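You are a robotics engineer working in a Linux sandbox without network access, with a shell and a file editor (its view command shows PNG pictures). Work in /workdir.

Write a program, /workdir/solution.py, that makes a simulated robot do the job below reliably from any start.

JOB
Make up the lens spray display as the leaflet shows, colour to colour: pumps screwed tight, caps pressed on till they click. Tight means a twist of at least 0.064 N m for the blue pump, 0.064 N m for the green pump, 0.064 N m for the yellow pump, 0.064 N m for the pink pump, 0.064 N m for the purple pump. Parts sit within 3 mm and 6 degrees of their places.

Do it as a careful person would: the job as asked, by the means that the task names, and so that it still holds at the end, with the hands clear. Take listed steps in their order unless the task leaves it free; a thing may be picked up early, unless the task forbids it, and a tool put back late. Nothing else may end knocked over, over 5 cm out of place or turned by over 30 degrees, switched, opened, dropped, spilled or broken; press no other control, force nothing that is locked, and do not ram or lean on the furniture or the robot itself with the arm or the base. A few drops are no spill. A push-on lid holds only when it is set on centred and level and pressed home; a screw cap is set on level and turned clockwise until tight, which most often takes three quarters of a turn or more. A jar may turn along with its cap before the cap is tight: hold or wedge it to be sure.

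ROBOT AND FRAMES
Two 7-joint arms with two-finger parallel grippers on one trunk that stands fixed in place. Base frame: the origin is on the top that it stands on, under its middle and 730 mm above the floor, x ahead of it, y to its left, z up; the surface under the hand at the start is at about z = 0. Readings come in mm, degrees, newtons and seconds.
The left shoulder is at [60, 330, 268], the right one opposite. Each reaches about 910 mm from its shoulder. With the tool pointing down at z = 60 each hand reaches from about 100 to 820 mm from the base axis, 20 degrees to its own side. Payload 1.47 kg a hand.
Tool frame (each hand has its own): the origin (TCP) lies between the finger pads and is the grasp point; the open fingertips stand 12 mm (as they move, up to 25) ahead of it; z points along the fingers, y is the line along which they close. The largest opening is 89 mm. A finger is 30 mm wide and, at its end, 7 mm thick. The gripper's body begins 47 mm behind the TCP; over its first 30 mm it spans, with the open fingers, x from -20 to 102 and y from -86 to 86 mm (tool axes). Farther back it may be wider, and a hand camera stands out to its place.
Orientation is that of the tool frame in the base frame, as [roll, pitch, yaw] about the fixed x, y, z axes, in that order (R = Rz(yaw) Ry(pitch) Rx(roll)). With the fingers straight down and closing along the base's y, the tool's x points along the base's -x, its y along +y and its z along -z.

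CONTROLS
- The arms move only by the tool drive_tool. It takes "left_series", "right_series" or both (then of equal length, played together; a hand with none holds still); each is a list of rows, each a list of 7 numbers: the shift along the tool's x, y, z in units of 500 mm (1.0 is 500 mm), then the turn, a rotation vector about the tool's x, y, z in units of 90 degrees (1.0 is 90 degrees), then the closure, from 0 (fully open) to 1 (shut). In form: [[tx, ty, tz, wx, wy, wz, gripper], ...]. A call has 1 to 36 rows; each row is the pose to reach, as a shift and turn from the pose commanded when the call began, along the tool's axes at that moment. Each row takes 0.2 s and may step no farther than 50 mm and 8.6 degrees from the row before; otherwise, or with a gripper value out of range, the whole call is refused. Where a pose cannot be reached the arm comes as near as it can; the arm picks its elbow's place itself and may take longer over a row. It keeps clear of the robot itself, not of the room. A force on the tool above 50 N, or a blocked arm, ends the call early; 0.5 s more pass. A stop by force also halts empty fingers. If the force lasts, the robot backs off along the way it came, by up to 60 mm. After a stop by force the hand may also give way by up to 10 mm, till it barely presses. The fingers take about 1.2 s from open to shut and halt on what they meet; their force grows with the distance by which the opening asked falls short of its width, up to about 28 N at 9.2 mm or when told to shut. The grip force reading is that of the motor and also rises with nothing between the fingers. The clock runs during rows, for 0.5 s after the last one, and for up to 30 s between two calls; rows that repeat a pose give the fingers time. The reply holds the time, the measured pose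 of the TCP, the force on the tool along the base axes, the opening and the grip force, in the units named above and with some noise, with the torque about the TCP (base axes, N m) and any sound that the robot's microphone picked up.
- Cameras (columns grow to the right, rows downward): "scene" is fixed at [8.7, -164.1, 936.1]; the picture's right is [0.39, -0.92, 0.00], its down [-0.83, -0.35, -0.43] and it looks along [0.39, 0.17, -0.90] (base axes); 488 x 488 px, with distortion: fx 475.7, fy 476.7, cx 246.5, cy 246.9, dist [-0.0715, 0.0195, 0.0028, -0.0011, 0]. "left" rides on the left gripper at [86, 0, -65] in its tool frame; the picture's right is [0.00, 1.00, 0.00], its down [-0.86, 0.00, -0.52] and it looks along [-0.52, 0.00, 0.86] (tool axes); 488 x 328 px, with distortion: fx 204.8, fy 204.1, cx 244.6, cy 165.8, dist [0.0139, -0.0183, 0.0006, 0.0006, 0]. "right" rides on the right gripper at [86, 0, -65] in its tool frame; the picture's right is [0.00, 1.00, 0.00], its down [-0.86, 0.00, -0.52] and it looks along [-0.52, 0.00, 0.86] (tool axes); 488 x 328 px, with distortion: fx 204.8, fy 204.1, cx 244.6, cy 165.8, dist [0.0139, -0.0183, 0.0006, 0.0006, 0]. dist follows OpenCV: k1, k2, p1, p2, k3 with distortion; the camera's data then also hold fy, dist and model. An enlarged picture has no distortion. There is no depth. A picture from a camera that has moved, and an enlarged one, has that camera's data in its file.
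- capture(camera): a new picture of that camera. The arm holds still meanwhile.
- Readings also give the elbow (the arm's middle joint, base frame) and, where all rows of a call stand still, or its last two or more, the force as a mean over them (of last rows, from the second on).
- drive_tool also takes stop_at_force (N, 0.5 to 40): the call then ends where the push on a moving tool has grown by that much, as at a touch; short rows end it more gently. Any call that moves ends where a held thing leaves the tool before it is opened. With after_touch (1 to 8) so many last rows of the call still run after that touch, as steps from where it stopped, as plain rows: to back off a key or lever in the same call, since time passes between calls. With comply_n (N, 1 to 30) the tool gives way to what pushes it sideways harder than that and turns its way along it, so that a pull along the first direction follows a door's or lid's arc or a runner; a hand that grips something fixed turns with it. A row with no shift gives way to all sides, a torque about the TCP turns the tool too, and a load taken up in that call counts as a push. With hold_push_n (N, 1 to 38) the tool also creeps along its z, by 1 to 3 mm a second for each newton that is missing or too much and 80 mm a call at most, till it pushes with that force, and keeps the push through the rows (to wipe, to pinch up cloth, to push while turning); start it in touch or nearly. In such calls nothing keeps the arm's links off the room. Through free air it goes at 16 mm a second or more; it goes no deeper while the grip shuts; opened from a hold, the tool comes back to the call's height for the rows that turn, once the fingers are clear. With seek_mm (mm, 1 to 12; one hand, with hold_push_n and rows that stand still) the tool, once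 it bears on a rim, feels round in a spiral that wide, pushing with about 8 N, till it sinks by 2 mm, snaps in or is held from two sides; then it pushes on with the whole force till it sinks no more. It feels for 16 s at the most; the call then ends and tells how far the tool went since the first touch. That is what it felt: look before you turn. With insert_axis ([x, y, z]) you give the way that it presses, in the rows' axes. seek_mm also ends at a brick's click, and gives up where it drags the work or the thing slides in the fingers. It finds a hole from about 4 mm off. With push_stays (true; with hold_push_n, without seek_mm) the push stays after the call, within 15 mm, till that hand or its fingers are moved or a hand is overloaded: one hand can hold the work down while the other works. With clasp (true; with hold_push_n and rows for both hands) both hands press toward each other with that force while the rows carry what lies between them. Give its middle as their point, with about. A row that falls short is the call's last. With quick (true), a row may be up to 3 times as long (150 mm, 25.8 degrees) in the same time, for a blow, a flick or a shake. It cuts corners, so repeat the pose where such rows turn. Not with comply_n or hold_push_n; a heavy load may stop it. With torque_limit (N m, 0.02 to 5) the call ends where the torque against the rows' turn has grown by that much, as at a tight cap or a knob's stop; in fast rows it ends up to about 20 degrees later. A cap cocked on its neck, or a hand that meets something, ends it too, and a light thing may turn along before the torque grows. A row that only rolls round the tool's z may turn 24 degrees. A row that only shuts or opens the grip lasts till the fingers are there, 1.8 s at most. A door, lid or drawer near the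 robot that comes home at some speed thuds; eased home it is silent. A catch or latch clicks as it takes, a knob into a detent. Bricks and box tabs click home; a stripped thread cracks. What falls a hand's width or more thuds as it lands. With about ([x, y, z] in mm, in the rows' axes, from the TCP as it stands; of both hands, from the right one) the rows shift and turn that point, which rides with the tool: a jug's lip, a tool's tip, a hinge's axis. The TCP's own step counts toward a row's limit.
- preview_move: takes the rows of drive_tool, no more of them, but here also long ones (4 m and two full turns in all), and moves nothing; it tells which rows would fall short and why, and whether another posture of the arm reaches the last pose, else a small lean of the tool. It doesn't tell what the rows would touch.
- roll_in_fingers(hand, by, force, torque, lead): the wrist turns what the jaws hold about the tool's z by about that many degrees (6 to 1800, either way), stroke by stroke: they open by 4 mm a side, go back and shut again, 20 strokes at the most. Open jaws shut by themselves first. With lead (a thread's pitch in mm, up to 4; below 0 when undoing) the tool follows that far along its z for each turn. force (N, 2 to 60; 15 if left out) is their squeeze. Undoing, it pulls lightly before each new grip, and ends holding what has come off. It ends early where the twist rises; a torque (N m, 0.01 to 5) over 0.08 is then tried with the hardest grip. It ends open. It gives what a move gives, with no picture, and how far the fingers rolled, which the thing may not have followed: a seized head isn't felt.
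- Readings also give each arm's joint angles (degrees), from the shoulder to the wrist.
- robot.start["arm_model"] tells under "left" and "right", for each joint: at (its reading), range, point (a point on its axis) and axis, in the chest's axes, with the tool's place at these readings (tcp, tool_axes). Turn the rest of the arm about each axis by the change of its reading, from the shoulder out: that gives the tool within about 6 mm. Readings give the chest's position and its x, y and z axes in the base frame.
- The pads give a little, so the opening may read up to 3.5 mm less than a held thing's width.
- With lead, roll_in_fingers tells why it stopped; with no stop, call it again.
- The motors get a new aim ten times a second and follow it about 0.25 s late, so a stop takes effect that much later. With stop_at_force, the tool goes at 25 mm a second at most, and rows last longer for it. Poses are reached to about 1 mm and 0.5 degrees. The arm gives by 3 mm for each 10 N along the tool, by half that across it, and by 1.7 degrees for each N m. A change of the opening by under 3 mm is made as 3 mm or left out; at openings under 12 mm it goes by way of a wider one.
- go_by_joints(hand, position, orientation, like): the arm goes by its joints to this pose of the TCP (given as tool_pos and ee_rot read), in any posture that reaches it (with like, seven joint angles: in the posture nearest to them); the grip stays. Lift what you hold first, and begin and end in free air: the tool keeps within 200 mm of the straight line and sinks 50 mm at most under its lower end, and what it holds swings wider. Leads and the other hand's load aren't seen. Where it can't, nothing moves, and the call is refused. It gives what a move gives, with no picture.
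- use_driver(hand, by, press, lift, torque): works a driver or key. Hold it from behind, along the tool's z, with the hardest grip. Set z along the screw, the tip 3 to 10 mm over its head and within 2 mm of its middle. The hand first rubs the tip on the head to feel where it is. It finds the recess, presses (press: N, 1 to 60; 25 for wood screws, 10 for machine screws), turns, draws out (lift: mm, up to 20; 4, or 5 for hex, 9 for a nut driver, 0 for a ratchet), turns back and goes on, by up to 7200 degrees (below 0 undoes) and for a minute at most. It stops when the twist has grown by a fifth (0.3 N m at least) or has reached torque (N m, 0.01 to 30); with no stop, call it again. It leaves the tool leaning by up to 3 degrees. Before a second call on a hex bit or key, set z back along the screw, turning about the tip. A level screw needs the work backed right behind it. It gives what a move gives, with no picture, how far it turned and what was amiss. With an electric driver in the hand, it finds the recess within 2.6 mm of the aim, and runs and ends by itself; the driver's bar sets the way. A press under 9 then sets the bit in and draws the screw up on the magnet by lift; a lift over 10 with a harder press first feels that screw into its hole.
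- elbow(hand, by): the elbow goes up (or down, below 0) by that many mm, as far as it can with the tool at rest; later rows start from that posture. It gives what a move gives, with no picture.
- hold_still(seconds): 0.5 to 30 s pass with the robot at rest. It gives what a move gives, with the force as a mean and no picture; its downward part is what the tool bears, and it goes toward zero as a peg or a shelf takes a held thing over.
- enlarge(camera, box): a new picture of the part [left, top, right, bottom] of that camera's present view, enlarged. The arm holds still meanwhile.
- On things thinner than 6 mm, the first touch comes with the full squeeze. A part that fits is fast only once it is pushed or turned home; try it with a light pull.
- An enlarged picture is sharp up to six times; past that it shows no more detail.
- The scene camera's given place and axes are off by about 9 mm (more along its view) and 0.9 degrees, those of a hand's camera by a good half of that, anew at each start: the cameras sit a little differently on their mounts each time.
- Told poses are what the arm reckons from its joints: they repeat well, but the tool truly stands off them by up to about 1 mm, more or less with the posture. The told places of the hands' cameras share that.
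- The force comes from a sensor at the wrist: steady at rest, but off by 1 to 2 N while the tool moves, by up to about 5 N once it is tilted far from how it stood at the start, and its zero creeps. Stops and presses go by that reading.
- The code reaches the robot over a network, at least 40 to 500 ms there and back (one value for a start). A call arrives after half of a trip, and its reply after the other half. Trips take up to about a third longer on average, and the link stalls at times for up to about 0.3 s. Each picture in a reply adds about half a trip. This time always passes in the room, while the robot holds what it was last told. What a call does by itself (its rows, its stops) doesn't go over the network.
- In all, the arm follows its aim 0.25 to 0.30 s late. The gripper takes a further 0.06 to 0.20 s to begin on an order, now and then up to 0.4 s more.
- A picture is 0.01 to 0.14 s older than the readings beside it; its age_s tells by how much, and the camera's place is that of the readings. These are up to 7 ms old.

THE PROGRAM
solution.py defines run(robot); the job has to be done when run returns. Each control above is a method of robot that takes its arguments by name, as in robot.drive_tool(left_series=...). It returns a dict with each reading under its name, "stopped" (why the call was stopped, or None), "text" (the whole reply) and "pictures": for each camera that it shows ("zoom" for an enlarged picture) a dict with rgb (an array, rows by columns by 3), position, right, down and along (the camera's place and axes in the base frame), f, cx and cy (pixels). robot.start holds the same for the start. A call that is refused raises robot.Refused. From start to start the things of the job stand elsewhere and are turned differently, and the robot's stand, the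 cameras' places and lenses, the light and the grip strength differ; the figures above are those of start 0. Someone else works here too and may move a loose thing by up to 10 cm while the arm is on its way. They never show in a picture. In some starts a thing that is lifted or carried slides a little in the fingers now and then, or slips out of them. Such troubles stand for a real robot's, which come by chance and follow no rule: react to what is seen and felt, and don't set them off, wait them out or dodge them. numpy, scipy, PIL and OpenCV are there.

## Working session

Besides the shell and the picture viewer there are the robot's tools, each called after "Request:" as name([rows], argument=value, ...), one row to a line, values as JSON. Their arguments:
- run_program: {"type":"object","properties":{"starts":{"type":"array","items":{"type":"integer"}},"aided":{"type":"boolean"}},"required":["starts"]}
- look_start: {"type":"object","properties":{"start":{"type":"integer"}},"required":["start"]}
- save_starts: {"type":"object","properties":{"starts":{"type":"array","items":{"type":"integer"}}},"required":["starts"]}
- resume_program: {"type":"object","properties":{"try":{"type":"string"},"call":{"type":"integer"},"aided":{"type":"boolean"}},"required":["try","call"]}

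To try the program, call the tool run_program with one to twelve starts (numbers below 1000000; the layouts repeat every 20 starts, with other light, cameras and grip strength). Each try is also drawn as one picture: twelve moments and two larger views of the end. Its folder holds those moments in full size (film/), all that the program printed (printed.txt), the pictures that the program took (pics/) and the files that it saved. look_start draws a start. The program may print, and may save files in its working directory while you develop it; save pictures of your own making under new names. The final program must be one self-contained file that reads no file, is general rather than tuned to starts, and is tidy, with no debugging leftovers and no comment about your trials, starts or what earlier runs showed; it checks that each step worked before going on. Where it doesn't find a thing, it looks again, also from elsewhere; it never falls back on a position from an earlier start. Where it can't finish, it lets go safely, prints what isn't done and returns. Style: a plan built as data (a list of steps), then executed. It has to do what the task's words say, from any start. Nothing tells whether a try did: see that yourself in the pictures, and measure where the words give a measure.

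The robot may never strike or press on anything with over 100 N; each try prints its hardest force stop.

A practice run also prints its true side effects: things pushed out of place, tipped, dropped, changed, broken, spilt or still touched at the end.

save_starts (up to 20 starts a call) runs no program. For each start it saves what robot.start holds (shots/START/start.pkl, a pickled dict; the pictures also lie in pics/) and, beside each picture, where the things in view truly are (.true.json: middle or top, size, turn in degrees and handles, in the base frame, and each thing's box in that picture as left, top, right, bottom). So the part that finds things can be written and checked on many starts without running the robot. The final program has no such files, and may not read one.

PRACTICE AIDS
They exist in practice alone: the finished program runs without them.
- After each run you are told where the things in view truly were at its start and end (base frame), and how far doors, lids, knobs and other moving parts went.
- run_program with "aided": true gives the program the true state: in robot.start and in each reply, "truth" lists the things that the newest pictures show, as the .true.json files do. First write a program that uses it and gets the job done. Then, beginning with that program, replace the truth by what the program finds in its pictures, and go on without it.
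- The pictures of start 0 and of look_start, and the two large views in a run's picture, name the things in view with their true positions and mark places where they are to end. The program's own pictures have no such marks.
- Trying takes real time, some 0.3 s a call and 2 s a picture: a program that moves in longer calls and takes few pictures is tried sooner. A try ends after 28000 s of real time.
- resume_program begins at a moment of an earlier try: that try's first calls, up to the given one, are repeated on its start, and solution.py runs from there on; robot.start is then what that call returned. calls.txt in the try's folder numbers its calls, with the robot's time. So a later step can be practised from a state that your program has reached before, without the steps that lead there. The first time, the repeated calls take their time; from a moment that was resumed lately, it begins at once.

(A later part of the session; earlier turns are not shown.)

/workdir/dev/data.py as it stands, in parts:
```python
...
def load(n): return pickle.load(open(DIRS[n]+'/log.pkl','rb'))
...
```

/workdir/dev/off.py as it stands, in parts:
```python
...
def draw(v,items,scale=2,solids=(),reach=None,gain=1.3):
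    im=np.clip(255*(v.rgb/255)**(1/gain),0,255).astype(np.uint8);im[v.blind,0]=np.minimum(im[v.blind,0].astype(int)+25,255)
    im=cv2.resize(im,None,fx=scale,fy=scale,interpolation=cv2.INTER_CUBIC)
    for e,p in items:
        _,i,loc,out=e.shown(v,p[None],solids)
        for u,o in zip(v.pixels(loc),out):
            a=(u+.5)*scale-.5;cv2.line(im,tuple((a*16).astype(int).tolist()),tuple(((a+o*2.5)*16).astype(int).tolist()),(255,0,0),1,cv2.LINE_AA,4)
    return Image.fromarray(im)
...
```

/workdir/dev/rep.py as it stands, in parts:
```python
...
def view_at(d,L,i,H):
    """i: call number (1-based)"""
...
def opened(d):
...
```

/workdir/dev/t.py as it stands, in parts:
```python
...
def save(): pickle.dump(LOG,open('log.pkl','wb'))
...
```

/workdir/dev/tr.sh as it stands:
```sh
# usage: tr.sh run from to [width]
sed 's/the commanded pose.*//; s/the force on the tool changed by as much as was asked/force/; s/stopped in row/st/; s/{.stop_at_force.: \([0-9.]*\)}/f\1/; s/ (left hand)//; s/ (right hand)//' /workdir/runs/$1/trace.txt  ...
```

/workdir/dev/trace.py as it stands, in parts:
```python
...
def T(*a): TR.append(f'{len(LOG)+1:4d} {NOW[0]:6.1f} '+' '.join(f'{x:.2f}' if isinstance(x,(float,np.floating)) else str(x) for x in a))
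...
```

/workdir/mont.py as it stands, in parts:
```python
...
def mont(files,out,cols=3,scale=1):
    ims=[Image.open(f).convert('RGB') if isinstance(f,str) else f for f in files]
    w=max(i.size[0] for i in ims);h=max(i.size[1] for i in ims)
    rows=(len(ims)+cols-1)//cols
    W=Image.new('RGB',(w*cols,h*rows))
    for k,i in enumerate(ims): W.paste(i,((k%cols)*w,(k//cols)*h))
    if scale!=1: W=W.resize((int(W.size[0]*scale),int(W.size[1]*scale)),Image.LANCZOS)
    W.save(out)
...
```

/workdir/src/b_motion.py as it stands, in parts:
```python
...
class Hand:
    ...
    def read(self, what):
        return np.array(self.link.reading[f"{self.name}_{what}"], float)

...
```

```bash
cd /workdir && cat src/g_grasps.py; cat dev/trace.py
```

```text
# ---------------------------------------------------------------- choosing grasps

@dataclass
class Grip:
    """How a kind of thing is held: its width, the heights on its axis at which the pads may meet it, how far
    the fingers may reach past that point, the turn after which it is the same again, and the tool's most lean."""
    width: float
    heights: tuple
    depths: tuple
    period: int
    most_lean: float = 62.0


GRIPS = {"bottle": Grip(28, (58, 48), (17, 11, 7), 90), "pump": Grip(23, (8, 13), (9.2, 6, 4), 15),
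         "cap": Grip(20, (16, 20), (10, 7.5, 5), 15), "card": Grip(3, (150,), (30,), 180, 12),
         "holder": Grip(44, (46,), (14,), 180, 32)}
AMPLE_GAP, LEAST_GAP = 4.0, 1.5


def grasps(thing, pose):
    """Ways to hold a thing at a pose: the tool's poses in the thing's frame, and what each has against it."""
    grip, up = GRIPS[thing.kind], pose[2, :3]
    if abs(up[2]) < 0.7:
        rolls = (0,) if thing.kind == "bottle" else (0, -7.5, 7.5, -15, 15)
        facing = 90 * round(heading(up) / 90) if thing.kind == "bottle" else heading(up)
        turns = [(facing + half + roll, abs(roll)) for half in (0, 180) for roll in rolls]
    else:
        turns = [(angle, 0) for angle in range(0, 360, grip.period)]
    poses, costs = [], []
    for (angle, roll), tilt in product(turns, range(-180, 180, 10)):
        attitude = aim(angle, tilt)
        down = -up @ attitude[:3, :3]
        if down[2] < np.cos(np.radians(grip.most_lean)):
            continue
        for (k, height), (j, depth) in product(enumerate(grip.heights), enumerate(grip.depths)):
            snug = np.sign(down[0]) * max(0, 15 - depth / max(2 * abs(down[0]), 1e-3))
            for aside in [snug] + [aside for aside in (-9, 9) if abs(aside - snug) > 4]:
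                behind = (depth - 15 * abs(down[0]) + aside * down[0]) / down[2]
                if behind > 3 or aside == snug:
                    poses.append(shift(z=height) @ attitude @ shift(-aside, 0, behind - fingertip(grip.width)))
                    costs.append(roll + 4 * k + 6 * j + 15 * (aside != snug))
    return np.array(poses), np.array(costs, float)


def spins(thing, pose):
    """The poses at which a thing looks the same as at this one."""
    return np.array([pose @ turn(z=angle) for angle in range(0, 360, GRIPS[thing.kind].period)])


def leaning(tools):
    """What the tool's lean has against each of its poses."""
    angles = np.degrees(np.arccos(np.clip(-tools[..., 2, 2], -1, 1)))
    return np.where(angles < 95, angles ** 2 / 500, np.inf)


def crowding(solids, thing, tools, least_gap):
    """What the lack of room has against each pose of the tool at a thing."""
    gaps = Space(None, solids, NO_ARM, GRIPS[thing.kind].width + 6, WRIST).hand_gap(tools)
    return np.where(gaps > least_gap, 3 * np.maximum(0, 7 - gaps) + 0.3 * np.maximum(0, 20 - gaps), np.inf)


def hiding(bench, thing, tools, points):
    """What each pose of the tool has against it if its camera would not see the point from above there."""
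    cameras = shift(z=HOVER) @ tools @ bench.hands[0].mount
    _, down, depth = np.einsum("nab,na->bn", cameras[:, :3, :3], points - cameras[:, :3, 3])
    return 30 * (abs(down) > 0.72 * depth) + 10 * ~unhidden(cameras[:, :3, 3] - (0, 0, 40), points, bench.solids(thing))


def down_to(tool):
    """The way from the air to a pose: straight down, but along the fingers where the mast hangs over the table."""
    slanted = norm(tool[:2, 3]) < 135 and tool[2, 2] < -0.6
    back = tool[:3, 2] / tool[2, 2] if slanted else np.array([0, 0, 1])
    return [shift(*back * HOVER) @ tool, tool]


def reaching(bench, hand, thing, tool, *onward):
    """The postures from which a hand can go down to a pose at a thing, and straight on from there."""
    space, path = bench.space(hand, GRIPS[thing.kind].width + 6, thing), [*down_to(tool), *onward]
    poses = [between(a, b, part) for a, b in zip(path, path[1:]) for part in np.linspace(0, 1, 9)]
    return space.postures(path, hand.joints) if space.hand_gap(poses).min() > 1 else []


def best_of_each_attitude(tools, costs):
    """The numbers of the usable poses, best first, with no more than three that are turned alike."""
    order, counts = [], Counter()
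    for k in np.argsort(costs)[:np.isfinite(costs).sum()]:
        counts[attitude := tuple(tools[k, :3, :3].round(2).flat)] += 1
        if counts[attitude] <= 3:
            order.append(k)
    return order


@dataclass
class Way:
    hand: Hand
    grasp: np.ndarray
    goal: np.ndarray


def best_way(bench, thing, goals, least_gap, start=None):
    """The best hand, grasp and goal to take a thing from its place, or from start, to one of the goals."""
    holding = [hand for hand in bench.hands if hand.load is thing and start is None]
    start = thing.pose if start is None else start
    holds, costs = (holding[0].grasp[None], np.zeros(1)) if holding else grasps(thing, start)
    costs = costs + leaning(goals @ holds[:, None]).min(1)
    holds, costs = holds[np.isfinite(costs)], costs[np.isfinite(costs)]
    if len(holds) and not holding:
        picks = start @ holds
        costs += leaning(picks) + crowding(bench.solids(thing), thing, picks, least_gap)
        costs += hiding(bench, thing, picks, start[:3, 3] + (0, 0, 5))
        for failed in thing.failed:
            costs += 25 * (norm(rotvec(inverse(failed) @ picks)) < 18)
    order = best_of_each_attitude(holds, costs)[:120]
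    if not order:
        return None
    places = (goals @ holds[order, None]).reshape(-1, 4, 4)
    mouths = np.tile(goals[:, :3, 3] + (0, 0, 3 if thing.kind == "pump" else 21), (len(order), 1))
    totals = np.repeat(costs[order], len(goals)) + crowding(bench.solids(thing), thing, places, least_gap)
    totals += leaning(places) - np.repeat(leaning(places).reshape(len(order), -1).min(1), len(goals))
    totals += hiding(bench, thing, places, mouths)
    known = {}

    def reaches(hand, tool):
        key = hand.name, *np.round(tool[:3, 3] / 60), *np.round(tool[:3, :3].ravel() * 5)
        if key not in known and len(known) < 160:
            known[key] = len(reaching(bench, hand, thing, tool)) > 0
        return known.get(key, False)

    hands = holding or bench.nearer_first(start, goals[0])
    totals = totals + 5 * np.arange(len(hands))[:, None]
    for rank, k in zip(*np.unravel_index(np.argsort(totals, axis=None)[:np.isfinite(totals).sum()], totals.shape)):
        hand, grasp = hands[rank], holds[order[k // len(goals)]]
        ends = [places[k]] if holding else [start @ grasp, places[k]]
        if all(reaches(hand, end) for end in ends) and all(len(reaching(bench, hand, thing, end)) for end in ends):
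            return Way(hand, grasp, goals[k % len(goals)])
    return None


def best_opening(bench, hand, thing, tool):
    """The opening that leaves the fingers most room, both to the thing and to what stands round it."""
    width = GRIPS[thing.kind].width
    room = {width + 2 * play: min(play, bench.space(hand, width + 2 * play, thing).hand_gap([tool])[0])
            for play in (3, 4.5, 6, 8, 12)}
    return max(14.0, max(room, key=lambda opening: room[opening] + opening / 20))


def pick_costs(solids, part, least_gap):
    """The tool's poses at which a part could be taken, best first, and what each has against it."""
    holds, costs = grasps(part, part.pose)
    picks = part.pose @ holds
    costs += leaning(picks) + np.minimum(leaning(holds), 30) + crowding(solids, part, picks, least_gap)
    order = np.argsort(costs)[:np.isfinite(costs).sum()]
    return picks[order], costs[order]


def open_spots(bench, part):
    """Spots of the open table, and the room round each; those with most come first."""
    free = np.ones((len(TABLE_Y), len(TABLE_X)), np.uint8)
    for pose, half, _ in bench.solids(part):
        corners = apply(pose, list(product(*zip(-half, half))))[:, :2] - (TABLE_X[0], TABLE_Y[0])
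        cv2.fillConvexPoly(free, cv2.convexHull((corners / GRID).round().astype(np.int32)), 0)
    x, y = np.meshgrid(TABLE_X, TABLE_Y)
    room = cv2.distanceTransform(free, cv2.DIST_L2, 5) * GRID * ((x > 160) & (x < 500) & (abs(y) < 310))
    merit = np.minimum(room, 80) - np.hypot(x - 280, y) / 25
    for _ in range(5):
        k = merit.argmax()
        merit[np.hypot(x - x.flat[k], y - y.flat[k]) < 70] = -np.inf
        yield x.flat[k], y.flat[k], room.flat[k]


def resting_places(bench, part):
    """Poses at which a part could rest on the open table."""
    for x, y, room in open_spots(bench, part):
        for stance in STANCES.get(part.kind, ())[:2]:
            lying = stance.rest[2, 2] < 0.5
            if stance.rest[2, 3] < BLOCK_HEIGHT and room > (46 if lying else 32):
                for yaw in (180, 225, 135, 270, 90)[:5 if lying else 1]:
                    yield flat(x, y, yaw) @ shift(12 * (part.kind == "pump")) @ stance.rest


def slides(bench):
    """The poses to which the holder can be slid without touching anything."""
    holder, space = bench.holder, Space(None, bench.solids(bench.holder), NO_ARM, 0)
    rim = mark(oblong(270, 44), 12, "wood").point
    moves = np.array([flat(x, y, yaw) for x, y, yaw in
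                      product(range(-160, 161, 20), range(-80, 81, 8), (0, -6, 6, -14, 14))])
    travel = norm(apply_all(moves, rim) - rim).max(1)
    first_gap = space.room_gap(apply(holder.pose, rim)[None], np.zeros(len(rim)))[0]
    for part in (1, 0.5, 0.15, 0.75, 0.3):
        poses = holder.pose @ np.array([between(shift(), move, part) for move in moves])
        gaps = space.room_gap(apply_all(poses, rim), np.zeros(len(rim)))
        clear = gaps > np.minimum(6, first_gap - 0.7 + 0.08 * part * travel)
        moves, travel = moves[clear], travel[clear]
    return holder.pose @ moves, travel


# ================= development trace
import pickle,time,traceback
np.set_printoptions(precision=1,suppress=True,linewidth=250)
LOG=[];NOTES=[];PR=[];TR=[];TRUTH={};NOW=[0]
def T(*a): TR.append(f'{len(LOG)+1:4d} {NOW[0]:6.1f} '+' '.join(f'{x:.2f}' if isinstance(x,(float,np.floating)) else str(x) for x in a))
def P(*a): T(*a);print(TR[-1][:110]) if len(PR)<6 else 0;PR.append(0)
def six(D): return np.r_[D[:3,3],rotvec(D)]
_call=Link.call
def _c(self,control,**k):
    if NOW[0]>LIMIT or len(LOG)>1500 or time.process_time()-C0>CPU: raise SystemError('limit')
    try: r=_call(self,control,**k)
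    except Trouble as e: LOG.append((control,k,str(e)));T('REFUSED',str(e)[:200]);raise
    LOG.append((control,k,{a:({c:{x:y for x,y in p.items() if x!='rgb'} for c,p in b.items()} if a=='pictures' else b) for a,b in r.items()}))
    NOW[0]=r.get('t',NOW[0])
    for t in r.get('truth',[]): TRUTH[t['name']]=t
    if 'left_tool_pos' in r:
        h=k.get('hand') or ('left' if 'left_series' in k else 'right')
        extra=[l for l in r['text'].split('\n') if not l.startswith(('left_','right_','chest','t:')) and 'joints allow' not in l]
        if extra or 'hold_push_n' in k or 'stop_at_force' in k: T('   ',h[0],control[:5],{a:b for a,b in k.items() if 'series' not in a and a not in('position','orientation','like','insert_axis','hand')},np.array(r[h+'_tool_pos']),'w',r[h+'_gripper_width'],'F',np.array(r[h+'_contact_force']),'M',r[h+'_moment'],[e[:150] for e in extra])
    return r
Link.call=_c
def _wrap(owner,name,pre=None,post=None):
    f=owner[name] if isinstance(owner,dict) else getattr(owner,name)
    def w(*a,**k):
        s=pre(*a) if pre else None
        r=f(*a,**k)
        if post: post(r,s,*a)
        return r
    w.__name__=name
    if isinstance(owner,dict): owner[name]=w
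    else: setattr(owner,name,w)
G_=globals()
def err(t,pose=None):
    pose=t.pose if pose is None else pose
    n={'block':'counter block','card':'header card','holder':'pump holder'}.get(t.kind,str(t))
    if n not in TRUTH or pose is None: return ''
    return 'err '+str(apply(pose,[0,0,dict(bottle=38.5,pump=-7.25,cap=12,block=14,card=80,holder=28)[t.kind]])-TRUTH[n]['centre'])+f' tilt {lean(pose):.0f}/{TRUTH[n]["tilt"]}'
lam=lambda Q:round(float(np.degrees(np.arccos(np.clip(-Q[2,2],-1,1)))))
_wrap(G_,'take',lambda b,w,t,*o:T('TAKE',t,w.hand.name,'lean',lam(t.pose@w.grasp),lam(w.goal@w.grasp),'at',t.pose[:3,3]),lambda r,s,b,w,t,*o:T('  gripped',w.hand.width,six(inverse(w.grasp)@w.hand.grasp)))
def _rf(r,s,b,t,v,*a):
    d=six(inverse(s)@t.pose) if s is not None and t.pose is not None else np.zeros(6)
    if not a or r<.4 or abs(d[:3]).max()>2.5: (P if s is not None and (t.lost or abs(d[:3]).max()>10) else T)('  refind' if not a else '  watch',t,r,len(v),d,'LOST'*int(t.lost),err(t))
_wrap(Bench,'refind',lambda b,t,*a:t.pose,_rf)
def _ih(r,s,v,p,tool,g,sol):
    NOTES.append(dict(i=len(LOG),n=4,kind=p.kind,colour=p.colour,tool=tool,grasp=g,solids=sol))
    (T if r is g else P)('  in hand',p,'same' if r is g else six(inverse(r)@g),err(p,tool@inverse(r)))
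_wrap(G_,'match_in_hand',None,_ih)
_wrap(G_,'sight_block',None,lambda r,s,b,h,v:T('  sight',six(inverse(b.block.pose)@r)))
_wrap(G_,'offset_from',None,lambda r,s,b,v,bp,p:T('  offset',p,r[0],r[1],TRUTH.get(str(p),{}).get('centre'),TRUTH.get(str(p),{}).get('tilt')))
_wrap(G_,'unload',lambda b,h:P('unload',h.load))
_wrap(G_,'lay_aside',None,lambda r,s,b,p,*a:r and P('laid aside',p))
_wrap(G_,'slide_holder',lambda b,g:P('slide',(g-b.holder.pose)[:2,3]))
_wrap(G_,'screwing_stroke',None,lambda r,s,b,p:T('SCREW',p,r[0].name,r[2]))
_wrap(Bench,'search',lambda b,w:P('search',[str(t) for t in w]))
_wrap(G_,'recover',lambda b:T('recover'))
_plan=make_plan
def make_plan(b):
    plan=_plan(b)
    def mk(f,s):
        def a(*x):
            T('STEP',s,s.tries)
            try: f(*x)
            except Trouble as e: (T if 'hard to get' in str(e) else P)('!!',s,':',e);raise
            finally: _save()
        a.__name__=f.__name__;return a
    for s in plan: s.action=mk(s.action,s)
    return [s for s in plan if s.stage<=LAST]
LIMIT=1300;LAST=99;CPU=450;C0=time.process_time()
def _save(): open('trace.txt','w').write('\n'.join(TR)+'\n')
_run=run
def run(robot):
    t0=time.process_time()
    try: _run(robot)
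    except SystemError: print('LIMIT')
    except Exception: print(traceback.format_exc()[-900:])
    finally:
        seeks=sum('seek_mm' in k for _,k,_ in LOG);print('calls',len(LOG),'t',NOW[0],'cpu',round(time.process_time()-t0),'seeks',seeks)
        _save();pickle.dump(NOTES,open('notes.pkl','wb'));pickle.dump([('start',{},{a:b for a,b in robot.start.items() if a!='pictures'})]+LOG,open('log.pkl','wb'))
```

```bash
cd /workdir && for n in 52 53 54 55 56 57 58 59 60 61 62 63; do echo "== $n"; awk '/STEP slot card/{f=1} f' runs/030_start$n/trace.txt | sed 's/the commanded pose.*//; s/the force on the tool changed by as much as was asked/force/; s/stopped in row/st/; s/{.stop_at_force.: \([0-9.]*\)}/f\1/' | grep -E 'refind card|f3 |offset card' | tail -n 6 | cut -c1-130; done
python3 - <<'E'
import pickle
L=pickle.load(open('/workdir/runs/030_start57/log.pkl','rb'))
for a,k,r in L[::-1]:
    t=[x for x in r.get('truth',[]) if 'card' in x['name']] if isinstance(r,dict) else []
    if t: print(t);break
print([x['name'] for x in L[0][2]['truth']])
E
```

```text
== 52
 483  964.2   refind card 0.89 2 [ 0.2 -0.2  0.  -0.  -0.  -0.2]  err [ 0.5 -0.1 -0. ] tilt 2/2
 493  985.4     r drive f3 [438.6 -86.7 152.6] w 3.10 F [-0.1  0.8  1.5] M [-0.04, -0.01, 0.13] ["st 14 (right hand): force; 
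 499  992.4   offset card 0.94 -1.45 None None
== 53
 435  849.0   refind card 0.29 2 [ 0. -0.  0. -0.  0.  0.] LOST err [ 40.3 -10.9   0. ] tilt 0/2
 450  873.6   refind card 0.19 2 [0. 0. 0. 0. 0. 0.] LOST err [ 40.  -12.5   0. ] tilt 0/2
 464  888.9   refind card 0.89 2 [-0.  -4.8  0.1 -1.7  0.   0.4]  err [1.1 2.6 0. ] tilt 0/2
 475  908.2     r drive f3 [427.3  16.9 178.2] w 2.90 F [-0.1 -0.4 -0.7] M [0.0, -0.03, 0.07] ["st 3 (right hand): force; 
 482  914.9     r drive f3 [428.1  17.  159.5] w 2.90 F [-0.2 -0.5  0. ] M [0.09, 0.05, 0.08] ["st 11 (right hand): force; 
 488  921.9   offset card 0.86 -1.35 None None
== 54
 476  954.1   refind card 0.95 2 [ 0.8 -0.8 -0.  -0.   0.  -0.4]  err [ 0.3  0.4 -0. ] tilt 2/2
 486  977.0     r drive f3 [421.3 -72.2 152.1] w 2.80 F [ 0.  -0.3  0.5] M [0.06, 0.0, 0.01] ["st 14 (right hand): force; 
 492  984.5   offset card 0.90 -1.30 None None
== 55
 556 1093.2   refind card 0.91 2 [-22.4   5.7   0.1   2.2   0.    0. ]  err [-22.4   2.1  -0. ] tilt 1/2
 560 1097.2   refind card 0.24 2 [ 0.  0.  0. -0.  0.  0.] LOST err [-22.4   2.1  -0. ] tilt 1/2
 579 1137.5   refind card 0.34 2 [-0.5 -0.9 -0.   0.  -0.   0.3]  err [ 0.4  1.2 -0. ] tilt 0/2
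 592 1161.6     r drive f3 [ 409.9 -120.   172. ] w 2.90 F [ 0.   1.8 -0.5] M [-0.32, 0.04, -0.04] ["st 6 (right hand): force; 
 599 1171.3     r drive f3 [ 410.5 -120.7  152.5] w 2.90 F [-0.2  1.8 -0.2] M [-0.27, 0.02, 0.0] ["st 14 (right hand): force; 
 605 1179.1   offset card 0.88 -2.42 None None
== 56
 574  999.5   refind card 0.13 2 [ 0.  0.  0. -0.  0. -0.] LOST err [ 3.3  3.3 -0. ] tilt 1/2
 589 1023.6   refind card 0.35 2 [-44.6   6.4   0.1   2.8  -0.   -0.4]  err [44.  -6.9 -0. ] tilt 2/2
 593 1026.9   refind card 0.28 2 [-0. -0.  0.  0. -0. -0.] LOST err [44.  -6.9 -0. ] tilt 2/2
 615 1061.2   refind card 0.34 2 [-0.6  0.2 -0.   0.  -0.  -0.1]  err [-0.3  0.1 -0. ] tilt 2/2
 626 1081.1     r drive f3 [357.    1.6 152.5] w 2.70 F [ 0.  -1.   0.8] M [0.12, 0.08, 0.01] ["st 14 (right hand): force; 
 632 1088.1   offset card 0.00 -3.00 None None
== 57
 440  866.9   refind card 0.94 2 [-0.1  0.3  0.  -0.  -0.   0.1]  err [ 0.6  1.  -0. ] tilt 1/2
 450  888.5     r drive f3 [400.1 -64.  152.8] w 2.70 F [-0.5 -0.1  0.6] M [-0.03, -0.07, -0.01] ["st 14 (right hand): force; 
 456  895.8   offset card 0.82 -1.89 None None
== 58
 490 1090.2   refind card 0.89 2 [ 0.4  0.  -0.   0.   0.   0. ]  err [-0.9  1.4 -0. ] tilt 1/2
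 500 1116.2     r drive f3 [414.2  50.1 153.2] w 2.90 F [-0.7 -0.4  1.1] M [0.05, -0.09, 0.01] ["st 14 (right hand): force; 
 507 1131.1   offset card 0.83 -0.71 None None
== 59
 467  909.3   refind card 0.83 2 [ 0.7  0.4 -0.   0.  -0.  -0.2]  err [-0.9 -0.2 -0. ] tilt 2/2
 480  931.6     r drive f3 [369.8 -45.  152.2] w 2.70 F [-0.3  1.   0.8] M [-0.21, -0.02, -0.01] ["st 15 (right hand): force; 
 486  938.8   offset card 0.79 -0.69 None None
== 60
 437  937.0   refind card 0.68 2 [ 1.9  0.7 -0.   0.  -0.  -0. ]  err [-1.5 -0.1 -0. ] tilt 1/2
 448  959.6     r drive f3 [385.8 -54.9 153. ] w 2.70 F [0.4 0.3 1.2] M [-0.12, 0.06, -0.01] ["st 14 (right hand): force; 
 454  967.2   offset card 0.90 -1.29 None None
== 61
 534  987.3     r drive f3 [405.7  20.2 171.2] w 2.80 F [0.  0.7 0.1] M [-0.14, -0.04, 0.01] ["st 7 (right hand): force; 
 539  992.4     r drive f3 [407.6  19.9 172.5] w 2.80 F [-0.1  0.1  0.1] M [-0.09, -0.01, 0.02] ["st 6 (right hand): force; 
 544  997.6     r drive f3 [405.7  19.8 171.7] w 2.80 F [-0.1  0.4 -0.3] M [-0.11, -0.09, -0.02] ["st 7 (right hand): force; 
 549 1002.9     r drive f3 [405.4  17.9 170.6] w 2.80 F [0.1 1.4 0.8] M [-0.13, -0.01, 0.01] ["st 7 (right hand): force; 
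 554 1009.9     r drive f3 [405.5  22.1 152.4] w 2.80 F [-0.1  0.5  0.1] M [-0.12, -0.05, 0.0] ["st 15 (right hand): force; 
 560 1017.3   offset card 0.88 -1.98 None None
== 62
 657 1258.6     r drive f3 [353.8 -28.5 171.3] w 2.70 F [ 1.2 -0.4  0.6] M [0.12, -0.02, 0.02] ["st 7 (right hand): force; 
 665 1271.9     r drive f3 [355.2 -28.7 171.6] w 2.70 F [ 0.7 -0.9  1.4] M [0.14, 0.04, 0.0] ["st 7 (right hand): force; 
 670 1278.4     r drive f3 [355.5 -28.3 170.9] w 2.70 F [-0.1 -0.7  1.3] M [0.07, 0.09, 0.02] ["st 7 (right hand): force; 
 675 1284.6     r drive f3 [353.7 -28.4 174.2] w 2.70 F [ 0.4 -1.   1.4] M [0.15, 0.07, -0.01] ["st 6 (right hand): force; 
 680 1291.2     r drive f3 [355.9 -30.4 170.8] w 2.70 F [ 0.4 -0.6  1.8] M [0.1, 0.03, -0.03] ["st 7 (right hand): force; 
 685 1297.7     r drive f3 [355.4 -26.1 170.9] w 2.70 F [ 0.8 -0.4  1.4] M [0.17, -0.03, 0.02] ["st 8 (right hand): force; 
== 63
 490 1008.9   refind card 0.96 2 [ 0.7 -0.1 -0.  -0.  -0.   0.1]  err [ 0.6  0.5 -0. ] tilt 2/2
 500 1030.7     r drive f3 [356.5  21.2 171.5] w 3.00 F [ 0.9 -0.5  0.3] M [0.07, 0.1, -0.02] ["st 7 (right hand): force; 
 505 1038.2     r drive f3 [357.5  20.6 151.7] w 3.00 F [ 0.5 -1.2  0.7] M [0.18, 0.1, -0.02] ["st 15 (right hand): force; 
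 511 1045.7   offset card 0.89 -1.75 None None
[{'name': 'header card', 'centre': [403.0, -64.0, 88.0], 'size': [200.0, 3.0, 160.0], 'yaw': -92.0, 'tilt': 1, 'foot_top_z': [8.0, 168.0]}]
['counter block', 'blue bottle', 'green bottle', 'yellow bottle', 'pink bottle', 'purple bottle', 'header card', 'blue pump', 'blue cap', 'green pump', 'green cap', 'yellow pump', 'yellow cap', 'pink pump', 'pink cap', 'purple pump']
```

```bash
cd /workdir && grep -h -o "heard: [a-z ,]*" runs/030_start*/trace.txt | sort | uniq -c; bash dev/tr.sh 030_start61 126 192 170 | grep -v sight | grep -v 'refind block'; echo; bash dev/tr.sh 030_start56 344 384 170 | grep -v sight| grep -v 'refind block'
```

```text
     58 heard: snap
 126  238.8   offset purple bottle 0.78 0.08 [368.0, -79.0, 47.0] 0
 126  238.8 STEP fit pump (blue pump) 1
 126  238.8 TAKE blue pump left lean 20 70 at [428.4 275.2  11.4]
 133  247.9   refind blue pump 0.74 4 [ 0.  -0.1 -2.1 -0.1 -0.   0. ]  err [-1.7  0.2 -0.6] tilt 90/90
 134  253.8     l drive f5 [444.3 272.4  30.7] w 47.20 F [-0.1  0.1  0.6] M [-0.01, -0.05, 0.0] []
 135  255.3   gripped 22.80 [-0.1  0.   0.1 -0.   0.  -0. ]
 139  264.1     l drive f4 [349.3 115.  161.6] w 22.80 F [ 0.6 -0.2 -0.5] M [0.05, -0.01, 0.05] []
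 142  267.1     l drive f3 [349.2 113.4 149.8] w 22.80 F [ 0.3 -0.5  0.2] M [0.04, -0.05, 0.05] ["st 8: force; 
 147  268.2   in hand blue pump [-10.5   0.2  -6.9   0.    5.1   0.1] err [-6.8 -1.5 -7.5] tilt 5/8
 148  270.8     l drive f4 [359.2 117.8 169.1] w 22.80 F [ 0.4 -0.3 -0.5] M [0.06, -0.02, 0.05] []
 151  274.3     l drive f3 [355.8 116.3 150.2] w 22.80 F [0.4 0.  0.9] M [0.03, 0.01, 0.01] ["st 10: force; 
 156  275.3   in hand blue pump [-9.1 -0.1 -8.4 -0.1 10.4 -0.2] err [-12.9  -4.2  -9.2] tilt 10/14
 157  278.0     l drive f4 [371.4 121.  172.1] w 22.80 F [ 0.1 -0.4 -0.2] M [0.05, 0.0, 0.03] []
 160  283.5     l drive f3 [373.6 122.4 130.6] w 22.80 F [ 0.2 -0.2 -0.3] M [0.04, 0.0, 0.02] ["st 20: force; 
 165  285.2   in hand blue pump [ 9.1  0.1  0.9 -0.  -8.9 -0.1] err [-13.7  -3.8   0.5] tilt 9/26
 166  287.8     l drive f4 [366.8 119.4 163.6] w 22.80 F [ 0.5 -0.4 -0.5] M [0.06, -0.01, 0.06] []
 169  293.2     l drive f3 [364.6 119.1 120.4] w 22.80 F [ 0.   0.  -0.5] M [0.03, -0.03, 0.0] ["st 20: force; 
 174  294.9   in hand blue pump same err [-13.4  -3.9  -1. ] tilt 0/17
 174  294.9 !! fit pump (blue pump) : the blue pump does not go into its place
 174  294.9 recover
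 175  297.6 unload blue pump
 178  306.0     l drive f4 [168.9 -43.   49.7] w 22.80 F [-0.2  0.   0. ] M [-0.01, -0.03, 0.0] []
 179  308.5     l drive f2.5 [167.9 -43.8  35.3] w 22.80 F [-0.4  0.   0.6] M [0.02, -0.01, 0.01] ["st 9: force; 
 183  311.2   watch blue pump 0.61 2 [14.8  3.9  1.4  3.4 26.6 -0.7]  err [-0.   6.3 -5.6] tilt 90/105
 183  311.2 STEP fit pump (green pump) 1
 183  311.2 TAKE green pump right lean 12 80 at [ 466.8 -270.7   11.4]
 190  322.3   refind green pump 0.80 4 [ 0.   0.3 -0.5 -0.3 -0.  -0. ]  err [ 0.   0.4 -0.6] tilt 90/90
 191  328.1     r drive f5 [ 450.7 -267.6   31.9] w 35.20 F [ 0.   0.3 -0.1] M [-0.05, -0.02, 0.0] []
 192  329.6   gripped 22.80 [ 0.1  0.   0.5  0.  -0.  -0. ]

 346  634.0   refind holder 0.87 1 [-0.8 -0.2  0.   0.   0.   0. ]  
 346  634.0 TAKE pink pump right lean 20 70 at [408.7 -29.9  11.4]
 353  641.4   refind pink pump 0.79 4 [-0.  -0.1 -0.2 -0.5 -0.  -0. ]  err [-0.1 -1.3 -0.6] tilt 90/90
 354  647.0     r drive f5 [410.7 -12.   30.5] w 38.90 F [ 0.4 -0.5 -0.1] M [0.04, 0.06, -0.03] []
 355  648.4   gripped 22.90 [-0.1 -0.   0.3  0.   0.   0. ]
 359  657.1     r drive f4 [299.2 -42.5 161.4] w 22.90 F [ 0.  -0.5 -0.4] M [-0.01, 0.0, 0.11] []
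 362  660.0     r drive f3 [299.2 -41.5 149.6] w 22.90 F [ 0.  -0.4  1. ] M [-0.04, -0.03, 0.06] ["st 8: force; 
 367  661.0   in hand pink pump [ -2.6   0.7 -10.4   0.1   3.8   0.4] err [-8.5  2.1  1.5] tilt 4/10
 368  663.2     r drive f4 [310.1 -44.8 159.9] w 22.90 F [ 0.3 -0.1 -0.6] M [-0.03, 0.0, 0.05] []
 371  665.9     r drive f3 [305.5 -42.8 150. ] w 22.90 F [-0.3 -0.5  0.6] M [-0.02, -0.07, 0.11] ["st 7: force; 
 376  666.9   in hand pink pump [ 4.9  0.1 -9.7 -0.   8.8 -0. ] err [-11.    3.2  11.1] tilt 9/14
 377  669.3     r drive f4 [314.9 -45.8 150.8] w 22.90 F [ 0.2 -0.2 -1. ] M [-0.03, -0.06, 0.05] []
 380  671.1     r drive f3 [316.3 -46.5 149.4] w 22.90 F [-0.1 -0.8 -0.4] M [0.04, -0.02, 0.12] ["st 3: force; 
```

```bash
cd /workdir && for a in "55 168 175" "55 303 318" "63 168 186" "56 176 193" "59 262 281" "58 330 346"; do set -- $a; echo "== $1"; bash dev/tr.sh 030_start$1 $2 $3 170 | grep -v sight | grep -v 'refind block'; done
```

```text
== 55
 174  354.1   refind green pump 0.40 4 [-3.7  0.6 -0.8  1.7 14.6  0.2]  err [-0.2  0.1  4.9] tilt 105/90
 174  354.1 !! fit pump (green pump) : the green pump is not where it was
 174  354.1 recover
 175  357.6 STEP fit pump (yellow pump) 1
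 175  357.6 TAKE yellow pump right lean 10 10 at [ 536.4 -124.2   56. ]
== 55
 309  646.4   refind green pump 0.64 4 [  3.6  -0.6   0.7  -0.9 -14.6  -0.1]  err [-0.8  0.6 -0.6] tilt 90/90
 309  646.4 !! fit pump (green pump) : the green pump is not where it was
 309  646.4 recover
 310  650.2 STEP fit pump (green pump) 3
 310  650.2 TAKE green pump right lean 10 80 at [ 260.1 -105.6   11.4]
 317  657.9   refind green pump 0.60 4 [-0.   0.5  0.8 -0.  -0.  -0. ]  err [-0.4 -0.3 -0.6] tilt 90/90
 318  665.0     r drive f5 [ 258.3 -122.3   29.1] w 47.20 F [ 0.1  1.  -0.3] M [-0.14, -0.01, 0.01] []
== 63
 168  342.9 STEP fit pump (green pump) 1
 168  342.9 TAKE green pump left lean 20 70 at [188.1   3.2  11.4]
 174  351.1   refind green pump 0.78 4 [ 0.   0.7 -1.2  0.1 -0.  -0. ]  err [ 0.7 -1.5 -0.6] tilt 90/90
 175  358.0     l drive f5 [170.6  23.5  27. ] w 47.40 F [ 0.3 -0.3  0.7] M [-0.04, -0.15, -0.01] ["st 5: force; 
 175  358.0 !! fit pump (green pump) : the hand did not get down to the green pump
 175  358.0 recover
 176  359.7 search ['green pump']
 185  372.6 STEP fit pump (yellow pump) 1
 185  372.6 TAKE yellow pump left lean 10 80 at [467.7 222.4  11.4]
== 56
 179  326.9   refind yellow pump 0.79 4 [ 0.  -0.7 -0.4  0.3 -0.   0. ]  err [ 0.4 -1.3 -0.6] tilt 90/90
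 180  332.7     l drive f5 [203.3  60.9  30.5] w 38.40 F [ 0.5 -0.2  0.4] M [0.04, 0.06, -0.01] []
 182  336.0 !! fit pump (yellow pump) : the fingers did not shut on the yellow pump as they should
 182  336.0 recover
 183  337.7 search ['yellow pump']
 192  347.4   watch yellow pump 0.56 6 [ -3.7  34.5 -51.1  16.2  14.5   2.1]  err [ 2.6 -1.6  5.9] tilt 105/90
 192  347.4 STEP fit pump (pink pump) 1
 192  347.4 !! fit pump (pink pump) : the pink pump is hard to get at
 192  347.4 recover
 192  347.4 STEP fit pump (purple pump) 1
 192  347.4 TAKE purple pump left lean 50 40 at [242.  198.4  11.4]
== 59
 266  529.5   refind pink pump 0.66 4 [-0.   0.4  0.9  0.4 -0.  -0. ]  err [-0.1 -0.6 -0.6] tilt 90/90
 267  535.8     r drive f5 [292.7 124.6  30.2] w 46.70 F [0.3 0.1 0.4] M [-0.03, 0.03, 0.02] []
 269  539.2 !! fit pump (pink pump) : the fingers did not shut on the pink pump as they should
 269  539.2 recover
 270  540.7 search ['pink pump']
 280  558.8   watch pink pump 0.61 6 [  0.  -50.6  31.1  33.4   0.   -0. ]  err [-0.8 -0.7  0.4] tilt 90/90
 280  558.8 STEP fit pump (purple pump) 1
 280  558.8 TAKE purple pump right lean 18 80 at [452.3  43.5  11.4]
== 58
 332  747.5   refind holder 0.90 1 [-0.1 -0.3  0.   0.   0.  -0. ]  
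 332  747.5 TAKE yellow pump left lean 15 90 at [541.7 -85.2  15.1]
 338  753.0   refind yellow pump 0.69 4 [  3.5  -0.7   1.1   2.6 -14.6   0.3]  err [-0.3 -0.2  0.4] tilt 90/90
 338  753.0 !! fit pump (yellow pump) : the yellow pump is not where it was
 338  753.0 recover
 339  757.3     l drive {} [ 542.4 -101.7  208.3] w 34.90 F [ 0.2 -0.4 -0.5] M [0.09, 0.02, 0.01] ['left hand out of reach, approached as far as the arm can: row 4 (row 4
 339  757.3 STEP fit pump (yellow pump) 3
 339  757.3 TAKE yellow pump left lean 20 70 at [541.  -85.4  11.4]
 345  760.3   refind yellow pump 0.75 4 [-0.  -0.1 -0.9 -0.1 -0.   0. ]  err [-0.4  0.7  0.4] tilt 90/90
 346  768.6     l drive f5 [ 541.2 -102.9   29.3] w 34.90 F [ 0.1 -0.5 -0.6] M [0.11, 0.0, 0.0] []
```

```bash
cd /workdir && cat dev/slips.py; python3 dev/slips.py runs/030_start* 2>&1 | cut -c1-170 | head -50
```

```text
"""truth of held things in the tool frame, and jumps of resting things"""
import sys,pickle,numpy as np
from scipy.spatial.transform import Rotation as R
np.set_printoptions(precision=1,suppress=True,linewidth=200)
def tool(r,h):
    T=np.eye(4);T[:3,3]=r[h+'_tool_pos'];T[:3,:3]=R.from_euler('xyz',r[h+'_ee_rot'],degrees=True).as_matrix();return T
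for d in sys.argv[1:]:
    L=pickle.load(open(d+'/log.pkl','rb'));TR={};held={};last=L[0][2];print(d)
    for i,(a,k,r) in enumerate(L):
        if isinstance(r,str): continue
        if 'left_tool_pos' in r: last=r
        new={t['name']:t for t in r.get('truth',[])} if 'pictures' in r and r['pictures'] else {}
        for n,t in new.items():
            if n in TR and n not in [x[0] for x in held.values()] and not TR[n].get('h') and np.linalg.norm(np.subtract(t['centre'],TR[n]['centre']))>6: print('   ',i,'JUMP',n,TR[n]['centre'],t['centre'])
        TR.update(new)
        for h in('left','right'):
            rows=k.get(h+'_series')
            if rows:
                g=rows[-1][6]
                if g>.999 and h not in held:
                    T=tool(r,h);c=min((t for t in TR.values()),key=lambda t:np.linalg.norm(np.array(t['centre'])-T[:3,3])-40*('card' in t['name']))
                    held[h]=(c['name'],np.linalg.inv(T)@np.r_[c['centre'],1],[],i)
                elif g<.999 and h in held:
                    n,c0,o,i0=held.pop(h);TR[n]=dict(TR[n],h=1)
                    if o: print(i0,n,h[0],' '.join(o))
            if h in held and held[h][0] in new and a=='capture':
                n,c0,o,i0=held[h];o.append(str(((np.linalg.inv(tool(last,h))@np.r_[new[n]['centre'],1])-c0)[[0,2]]).replace(' ',',').replace(',,',',').replace('[,','['))
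runs/030_start52
40 blue bottle l [0.7,0.5] [0.8,-0.,]
60 green bottle l [0.2,1.,] [0.3,0.4]
78 yellow bottle l [-0.,,0.2] [0.1,0.1]
99 pink bottle r [-0.8,0.1] [-0.5,-0.3]
116 purple bottle r [-0.4,0.2] [0.1,0.3]
138 blue pump r [1.1,0.6] [1.4,0.3]
182 yellow pump r [0.1,-0.6] [-0.5,-0.1]
224 purple pump r [0.,0.5] [-0.4,0.2]
267 green pump l [0.2,0.3]
285 green pump l [0.8,-0.2] [0.5,0.2]
340 pink pump r [0.,0.4] [0.2,0.7]
380 blue cap r [-0.5,-0.4] [-0.1,0.3]
399 green cap l [0.8,-0.1] [0.5,-0.7]
417 yellow cap l [-0.5,-0.1] [-0.3,0.7]
436 pink cap r [-0.1,0.,] [-0.4,0.5]
454 blue bottle r [-296.,,189.8] [-296.1,118.2]
484 header card r [0.2,0.2] [0.1,0.4]
runs/030_start53
41 blue bottle l [-1.1,0.9] [-0.7,0.3]
59 green bottle l [1.3,0.8] [1.1,0.6]
76 yellow bottle l [0.4,0.,] [-0.4,0.3]
93 pink bottle l [0.,0.4] [0.2,3.4]
113 purple bottle l [-0.6,-0.2] [-0.3,0.9]
132 blue pump l [-0.7,0.4] [-0.4,0.3]
173 green pump l [0.2,0.7] [0.,0.]
216 yellow pump l [0.4,0.1] [-0.3,0.4]
258 pink pump l [-0.1,0.3] [0.7,0.4]
301 purple pump r [-0.5,0.7] [-1.,,0.2]
341 blue cap l [-0.3,0.6] [0.,0.4]
360 green cap r [-0.5,0.4] [-0.8,0.4]
378 yellow cap r [-0.5,0.,] [-0.3,0.,]
396 pink cap r [0.8,0.6] [1.2,0.4]
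414 green bottle r [-34.7,190.2] [-35.5,117.5]
465 header card r [0.5,7.7] [0.4,7.2] [0.4,7.2] [0.3,7.7] [0.3,7.7]
runs/030_start54
40 blue bottle l [-0.3,1.,] [-0.4,0.2]
60 green bottle l [0.1,2.,] [0.,2.9]
77 yellow bottle l [-0.8,0.4] [-0.3,0.,]
95 pink bottle l [1.2,0.5] [0.8,0.1]
113 purple bottle r [0.7,3.8] [1.1,4.1]
133 blue pump r [0.,0.3] [0.6,-1.3]
177 green pump l [0.1,0.1] [-0.,,0.7]
221 yellow pump r [0.9,-0.1] [1.3,0.3]
264 purple pump r [-0.,-0.3] [0.1,-0.1]
332 pink pump r [-0.5,-0.1] [-0.4,0.9]
373 blue cap l [-0.2,-0.5] [0.3,-0.5]
391 green cap l [0.8,-0.,] [-0.1,0.5]
409 yellow cap l [-0.,,0.4] [-0.3,0.1]
429 pink cap r [-0.1,-0.3] [0.4,-0.4]
```

```bash
cd /workdir && python3 - <<'E'
import pickle,numpy as np
from scipy.spatial.transform import Rotation as R
np.set_printoptions(precision=1,suppress=True)
for d,name,h,a,b in (('030_start61','blue pump','left',133,170),('030_start56','pink pump','right',353,395)):
    L=pickle.load(open(f'runs/{d}/log.pkl','rb'));last=None
    print(d)
    for i in range(a-6,b):
        c,k,r=L[i]
        if isinstance(r,str): continue
        if h+'_tool_pos' in r: last=r
        t=[x for x in r.get('truth',[]) if x['name']==name]
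        if t and i>=a and c!='enlarge':
            Rm=R.from_euler('xyz',last[h+'_ee_rot'],degrees=True).as_matrix()
            print(i,c,np.array(last[h+'_tool_pos']),t[0]['centre'],t[0]['tilt'],'in tool',Rm.T@(np.array(t[0]['centre'])-last[h+'_tool_pos']),last[h+'_gripper_width'])
E
```

```text
030_start61
133 drive_tool [444.3 272.4  30.7] [421.0, 277.0, 12.0] 90 in tool [-16.    0.8  25.7] 47.2
134 drive_tool [444.4 272.4  30.9] [421.0, 278.0, 12.0] 90 in tool [-16.2  -0.1  26. ] 22.8
135 drive_tool [444.9 271.9 131.5] [421.0, 277.0, 113.0] 97 in tool [-16.6   0.5  25.8] 22.8
136 go_by_joints [349.1 113.5 203.2] [367.0, 119.0, 179.0] 7 in tool [-16.3  -0.7  25.9] 22.8
137 capture [349.1 113.5 203.2] [367.0, 119.0, 179.0] 7 in tool [-16.3  -0.7  25.9] 22.8
138 drive_tool [349.3 115.  161.6] [367.0, 120.0, 137.0] 7 in tool [-16.8  -0.3  25.7] 22.8
139 capture [349.3 115.  161.6] [367.0, 120.0, 138.0] 7 in tool [-15.9  -0.3  25.4] 22.8
141 drive_tool [349.2 113.4 149.8] [367.0, 119.0, 126.0] 8 in tool [-16.   -0.8  25.6] 22.8
142 drive_tool [349.1 114.5 162.6] [367.0, 120.0, 139.0] 8 in tool [-15.8  -0.6  25.6] 22.8
143 capture [349.1 114.5 162.6] [367.0, 119.0, 139.0] 8 in tool [-15.9   0.3  25.4] 22.8
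145 capture [349.1 114.5 162.6] [367.0, 119.0, 139.0] 8 in tool [-15.9   0.3  25.4] 22.8
147 drive_tool [359.2 117.8 169.1] [375.0, 122.0, 143.0] 13 in tool [-16.7  -0.1  25.9] 22.8
148 capture [359.2 117.8 169.1] [375.0, 122.0, 143.0] 13 in tool [-16.7  -0.1  25.9] 22.8
150 drive_tool [355.8 116.3 150.2] [371.0, 121.0, 125.0] 14 in tool [-16.1  -0.6  25.1] 22.8
151 drive_tool [355.5 116.3 169.4] [371.0, 121.0, 144.0] 14 in tool [-16.1  -0.5  25.5] 22.8
152 capture [355.5 116.3 169.4] [371.0, 121.0, 144.0] 14 in tool [-16.1  -0.5  25.5] 22.8
154 capture [355.5 116.3 169.4] [371.0, 121.0, 144.0] 14 in tool [-16.1  -0.5  25.5] 22.8
156 drive_tool [371.4 121.  172.1] [383.0, 124.0, 144.0] 24 in tool [-16.2  -0.   25.9] 22.8
157 capture [371.4 121.  172.1] [382.0, 124.0, 144.0] 24 in tool [-16.7  -0.3  25.1] 22.8
159 drive_tool [373.6 122.4 130.6] [384.0, 125.0, 103.0] 26 in tool [-16.1   0.4  24.8] 22.8
160 drive_tool [374.1 123.2 172.1] [384.0, 126.0, 144.0] 26 in tool [-16.8   0.1  24.8] 22.8
161 capture [374.1 123.2 172.1] [384.0, 126.0, 145.0] 26 in tool [-16.    0.1  24.2] 22.8
163 capture [374.1 123.2 172.1] [385.0, 126.0, 145.0] 26 in tool [-15.4   0.3  25. ] 22.8
165 drive_tool [366.8 119.4 163.6] [381.0, 124.0, 138.0] 17 in tool [-16.3  -0.6  24.7] 22.8
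166 capture [366.8 119.4 163.6] [381.0, 124.0, 138.0] 17 in tool [-16.3  -0.6  24.7] 22.8
168 drive_tool [364.6 119.1 120.4] [379.0, 123.0, 95.0] 17 in tool [-16.1   0.1  24.7] 22.8
169 drive_tool [365.2 120.  163.8] [380.0, 124.0, 138.0] 17 in tool [-16.2   0.1  25.2] 22.8
030_start56
353 drive_tool [410.7 -12.   30.5] [408.0, -36.0, 12.0] 90 in tool [-16.4   0.4  25.6] 38.9
354 drive_tool [410.7 -11.9  30.6] [408.0, -36.0, 12.0] 90 in tool [-16.4   0.4  25.8] 22.9
355 drive_tool [411.1 -11.8 130.4] [408.0, -35.0, 112.0] 100 in tool [-15.7  -0.2  25.3] 22.9
356 go_by_joints [300.5 -42.8 203. ] [318.0, -48.0, 179.0] 10 in tool [-16.3   0.2  25.4] 22.9
357 capture [300.5 -42.8 203. ] [318.0, -48.0, 179.0] 10 in tool [-16.3   0.2  25.4] 22.9
358 drive_tool [299.2 -42.5 161.4] [317.0, -48.0, 137.0] 10 in tool [-16.5   0.3  25.9] 22.9
359 capture [299.2 -42.5 161.4] [317.0, -48.0, 137.0] 10 in tool [-16.5   0.3  25.9] 22.9
361 drive_tool [299.2 -41.5 149.6] [317.0, -47.0, 125.0] 10 in tool [-16.8   0.4  25.9] 22.9
362 drive_tool [298.9 -41.5 162.6] [317.0, -47.0, 138.0] 10 in tool [-16.7   0.3  26.2] 22.9
363 capture [298.9 -41.5 162.6] [317.0, -47.0, 138.0] 10 in tool [-16.7   0.3  26.2] 22.9
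365 capture [298.9 -41.5 162.6] [317.0, -47.0, 138.0] 10 in tool [-16.7   0.3  26.2] 22.9
367 drive_tool [310.1 -44.8 159.9] [326.0, -49.0, 134.0] 13 in tool [-17.2  -0.4  25.4] 22.9
368 capture [310.1 -44.8 159.9] [326.0, -49.0, 134.0] 13 in tool [-17.2  -0.4  25.4] 22.9
370 drive_tool [305.5 -42.8 150. ] [321.0, -48.0, 125.0] 14 in tool [-16.4   0.5  25. ] 22.9
371 drive_tool [305.2 -42.6 160.8] [321.0, -48.0, 135.0] 14 in tool [-17.    0.6  25.6] 22.9
372 capture [305.2 -42.6 160.8] [321.0, -48.0, 136.0] 14 in tool [-16.1   0.6  25.2] 22.9
374 capture [305.2 -42.6 160.8] [321.0, -48.0, 136.0] 14 in tool [-16.1   0.6  25.2] 22.9
376 drive_tool [314.9 -45.8 150.8] [327.0, -49.0, 123.0] 23 in tool [-16.6  -0.4  25.5] 22.9
377 capture [314.9 -45.8 150.8] [327.0, -50.0, 123.0] 23 in tool [-16.5   0.5  25.8] 22.9
379 drive_tool [316.3 -46.5 149.4] [328.0, -50.0, 122.0] 24 in tool [-16.5   0.   25.1] 22.9
380 drive_tool [316.4 -46.2 151.7] [328.0, -50.0, 124.0] 24 in tool [-16.7   0.3  25.2] 22.9
381 capture [316.4 -46.2 151.7] [328.0, -50.0, 124.0] 24 in tool [-16.7   0.3  25.2] 22.9
383 capture [316.4 -46.2 151.7] [328.0, -50.0, 124.0] 24 in tool [-16.7   0.3  25.2] 22.9
385 drive_tool [313.8 -45.9 150.7] [326.0, -49.0, 123.0] 23 in tool [-16.7  -0.6  25.4] 22.9
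386 capture [313.8 -45.9 150.7] [326.0, -49.0, 123.0] 23 in tool [-16.7  -0.6  25.4] 22.9
388 drive_tool [313.8 -45.5 149.5] [326.0, -49.0, 123.0] 24 in tool [-15.7  -0.2  24.9] 22.9
389 drive_tool [314.1 -45.9 152.5] [326.0, -49.0, 125.0] 24 in tool [-16.7  -0.5  25.1] 22.9
390 capture [314.1 -45.9 152.5] [326.0, -49.0, 125.0] 24 in tool [-16.7  -0.5  25.1] 22.9
392 capture [314.1 -45.9 152.5] [326.0, -49.0, 125.0] 24 in tool [-16.7  -0.5  25.1] 22.9
394 drive_tool [314.8 -46.6 252.6] [327.0, -50.0, 225.0] 24 in tool [-16.6  -0.3  25.5] 22.9
```

```bash
cd /workdir && cat > /tmp/t1.py <<'E'
exec(open('/workdir/dev/rep.py').read())
ims=[]
for d,idx in (('030_start61',(140,144,146)),('030_start56',(360,364,366))):
    L,H,blk=opened(d)
    for i in idx:
        v=view_at(d,L,i,H);ims.append(draw(v,[],scale=1.3 if v.rgb.shape[1]<520 else 0.8));print(d,i,v.rgb.shape,v.box,v.focal)
mont(ims,3).save('/tmp/a.png') if mont.__code__.co_argcount<3 else mont(ims,3,'/tmp/a.png')
E
cat mont.py; python3 /tmp/t1.py
```

```text
import sys
from PIL import Image
def mont(files,out,cols=3,scale=1):
    ims=[Image.open(f).convert('RGB') if isinstance(f,str) else f for f in files]
    w=max(i.size[0] for i in ims);h=max(i.size[1] for i in ims)
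    rows=(len(ims)+cols-1)//cols
    W=Image.new('RGB',(w*cols,h*rows))
    for k,i in enumerate(ims): W.paste(i,((k%cols)*w,(k//cols)*h))
    if scale!=1: W=W.resize((int(W.size[0]*scale),int(W.size[1]*scale)),Image.LANCZOS)
    W.save(out)
if __name__=='__main__':
    mont(sys.argv[4:],sys.argv[1],int(sys.argv[2]),float(sys.argv[3]))
030_start61 140 (327, 488, 3) [169, 181, 312, 277] 699.2
030_start61 144 (327, 488, 3) [174, 180, 306, 268] 757.8
030_start61 146 (327, 488, 3) [172, 259, 275, 328] 967.7
030_start56 360 (327, 488, 3) [167, 187, 299, 276] 754.2
030_start56 364 (327, 488, 3) [173, 187, 293, 268] 828.5
030_start56 366 (327, 488, 3) [187, 263, 284, 328] 1027.6Traceback (most recent call last):
  File "/tmp/t1.py", line 7, in <module>
    mont(ims,3).save('/tmp/a.png') if mont.__code__.co_argcount<3 else mont(ims,3,'/tmp/a.png')
                                                                       ~~~~^^^^^^^^^^^^^^^^^^^^
  File "/workdir/mont.py", line 6, in mont
    rows=(len(ims)+cols-1)//cols
          ~~~~~~~~^~~~~
TypeError: unsupported operand type(s) for +: 'int' and 'str'
```

```bash
cd /workdir && sed -i 's|^mont(ims,3).save.*|mont(ims,"/tmp/a.png",3)|' /tmp/t1.py && python3 /tmp/t1.py >/dev/null
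```

```text
(no output)
```

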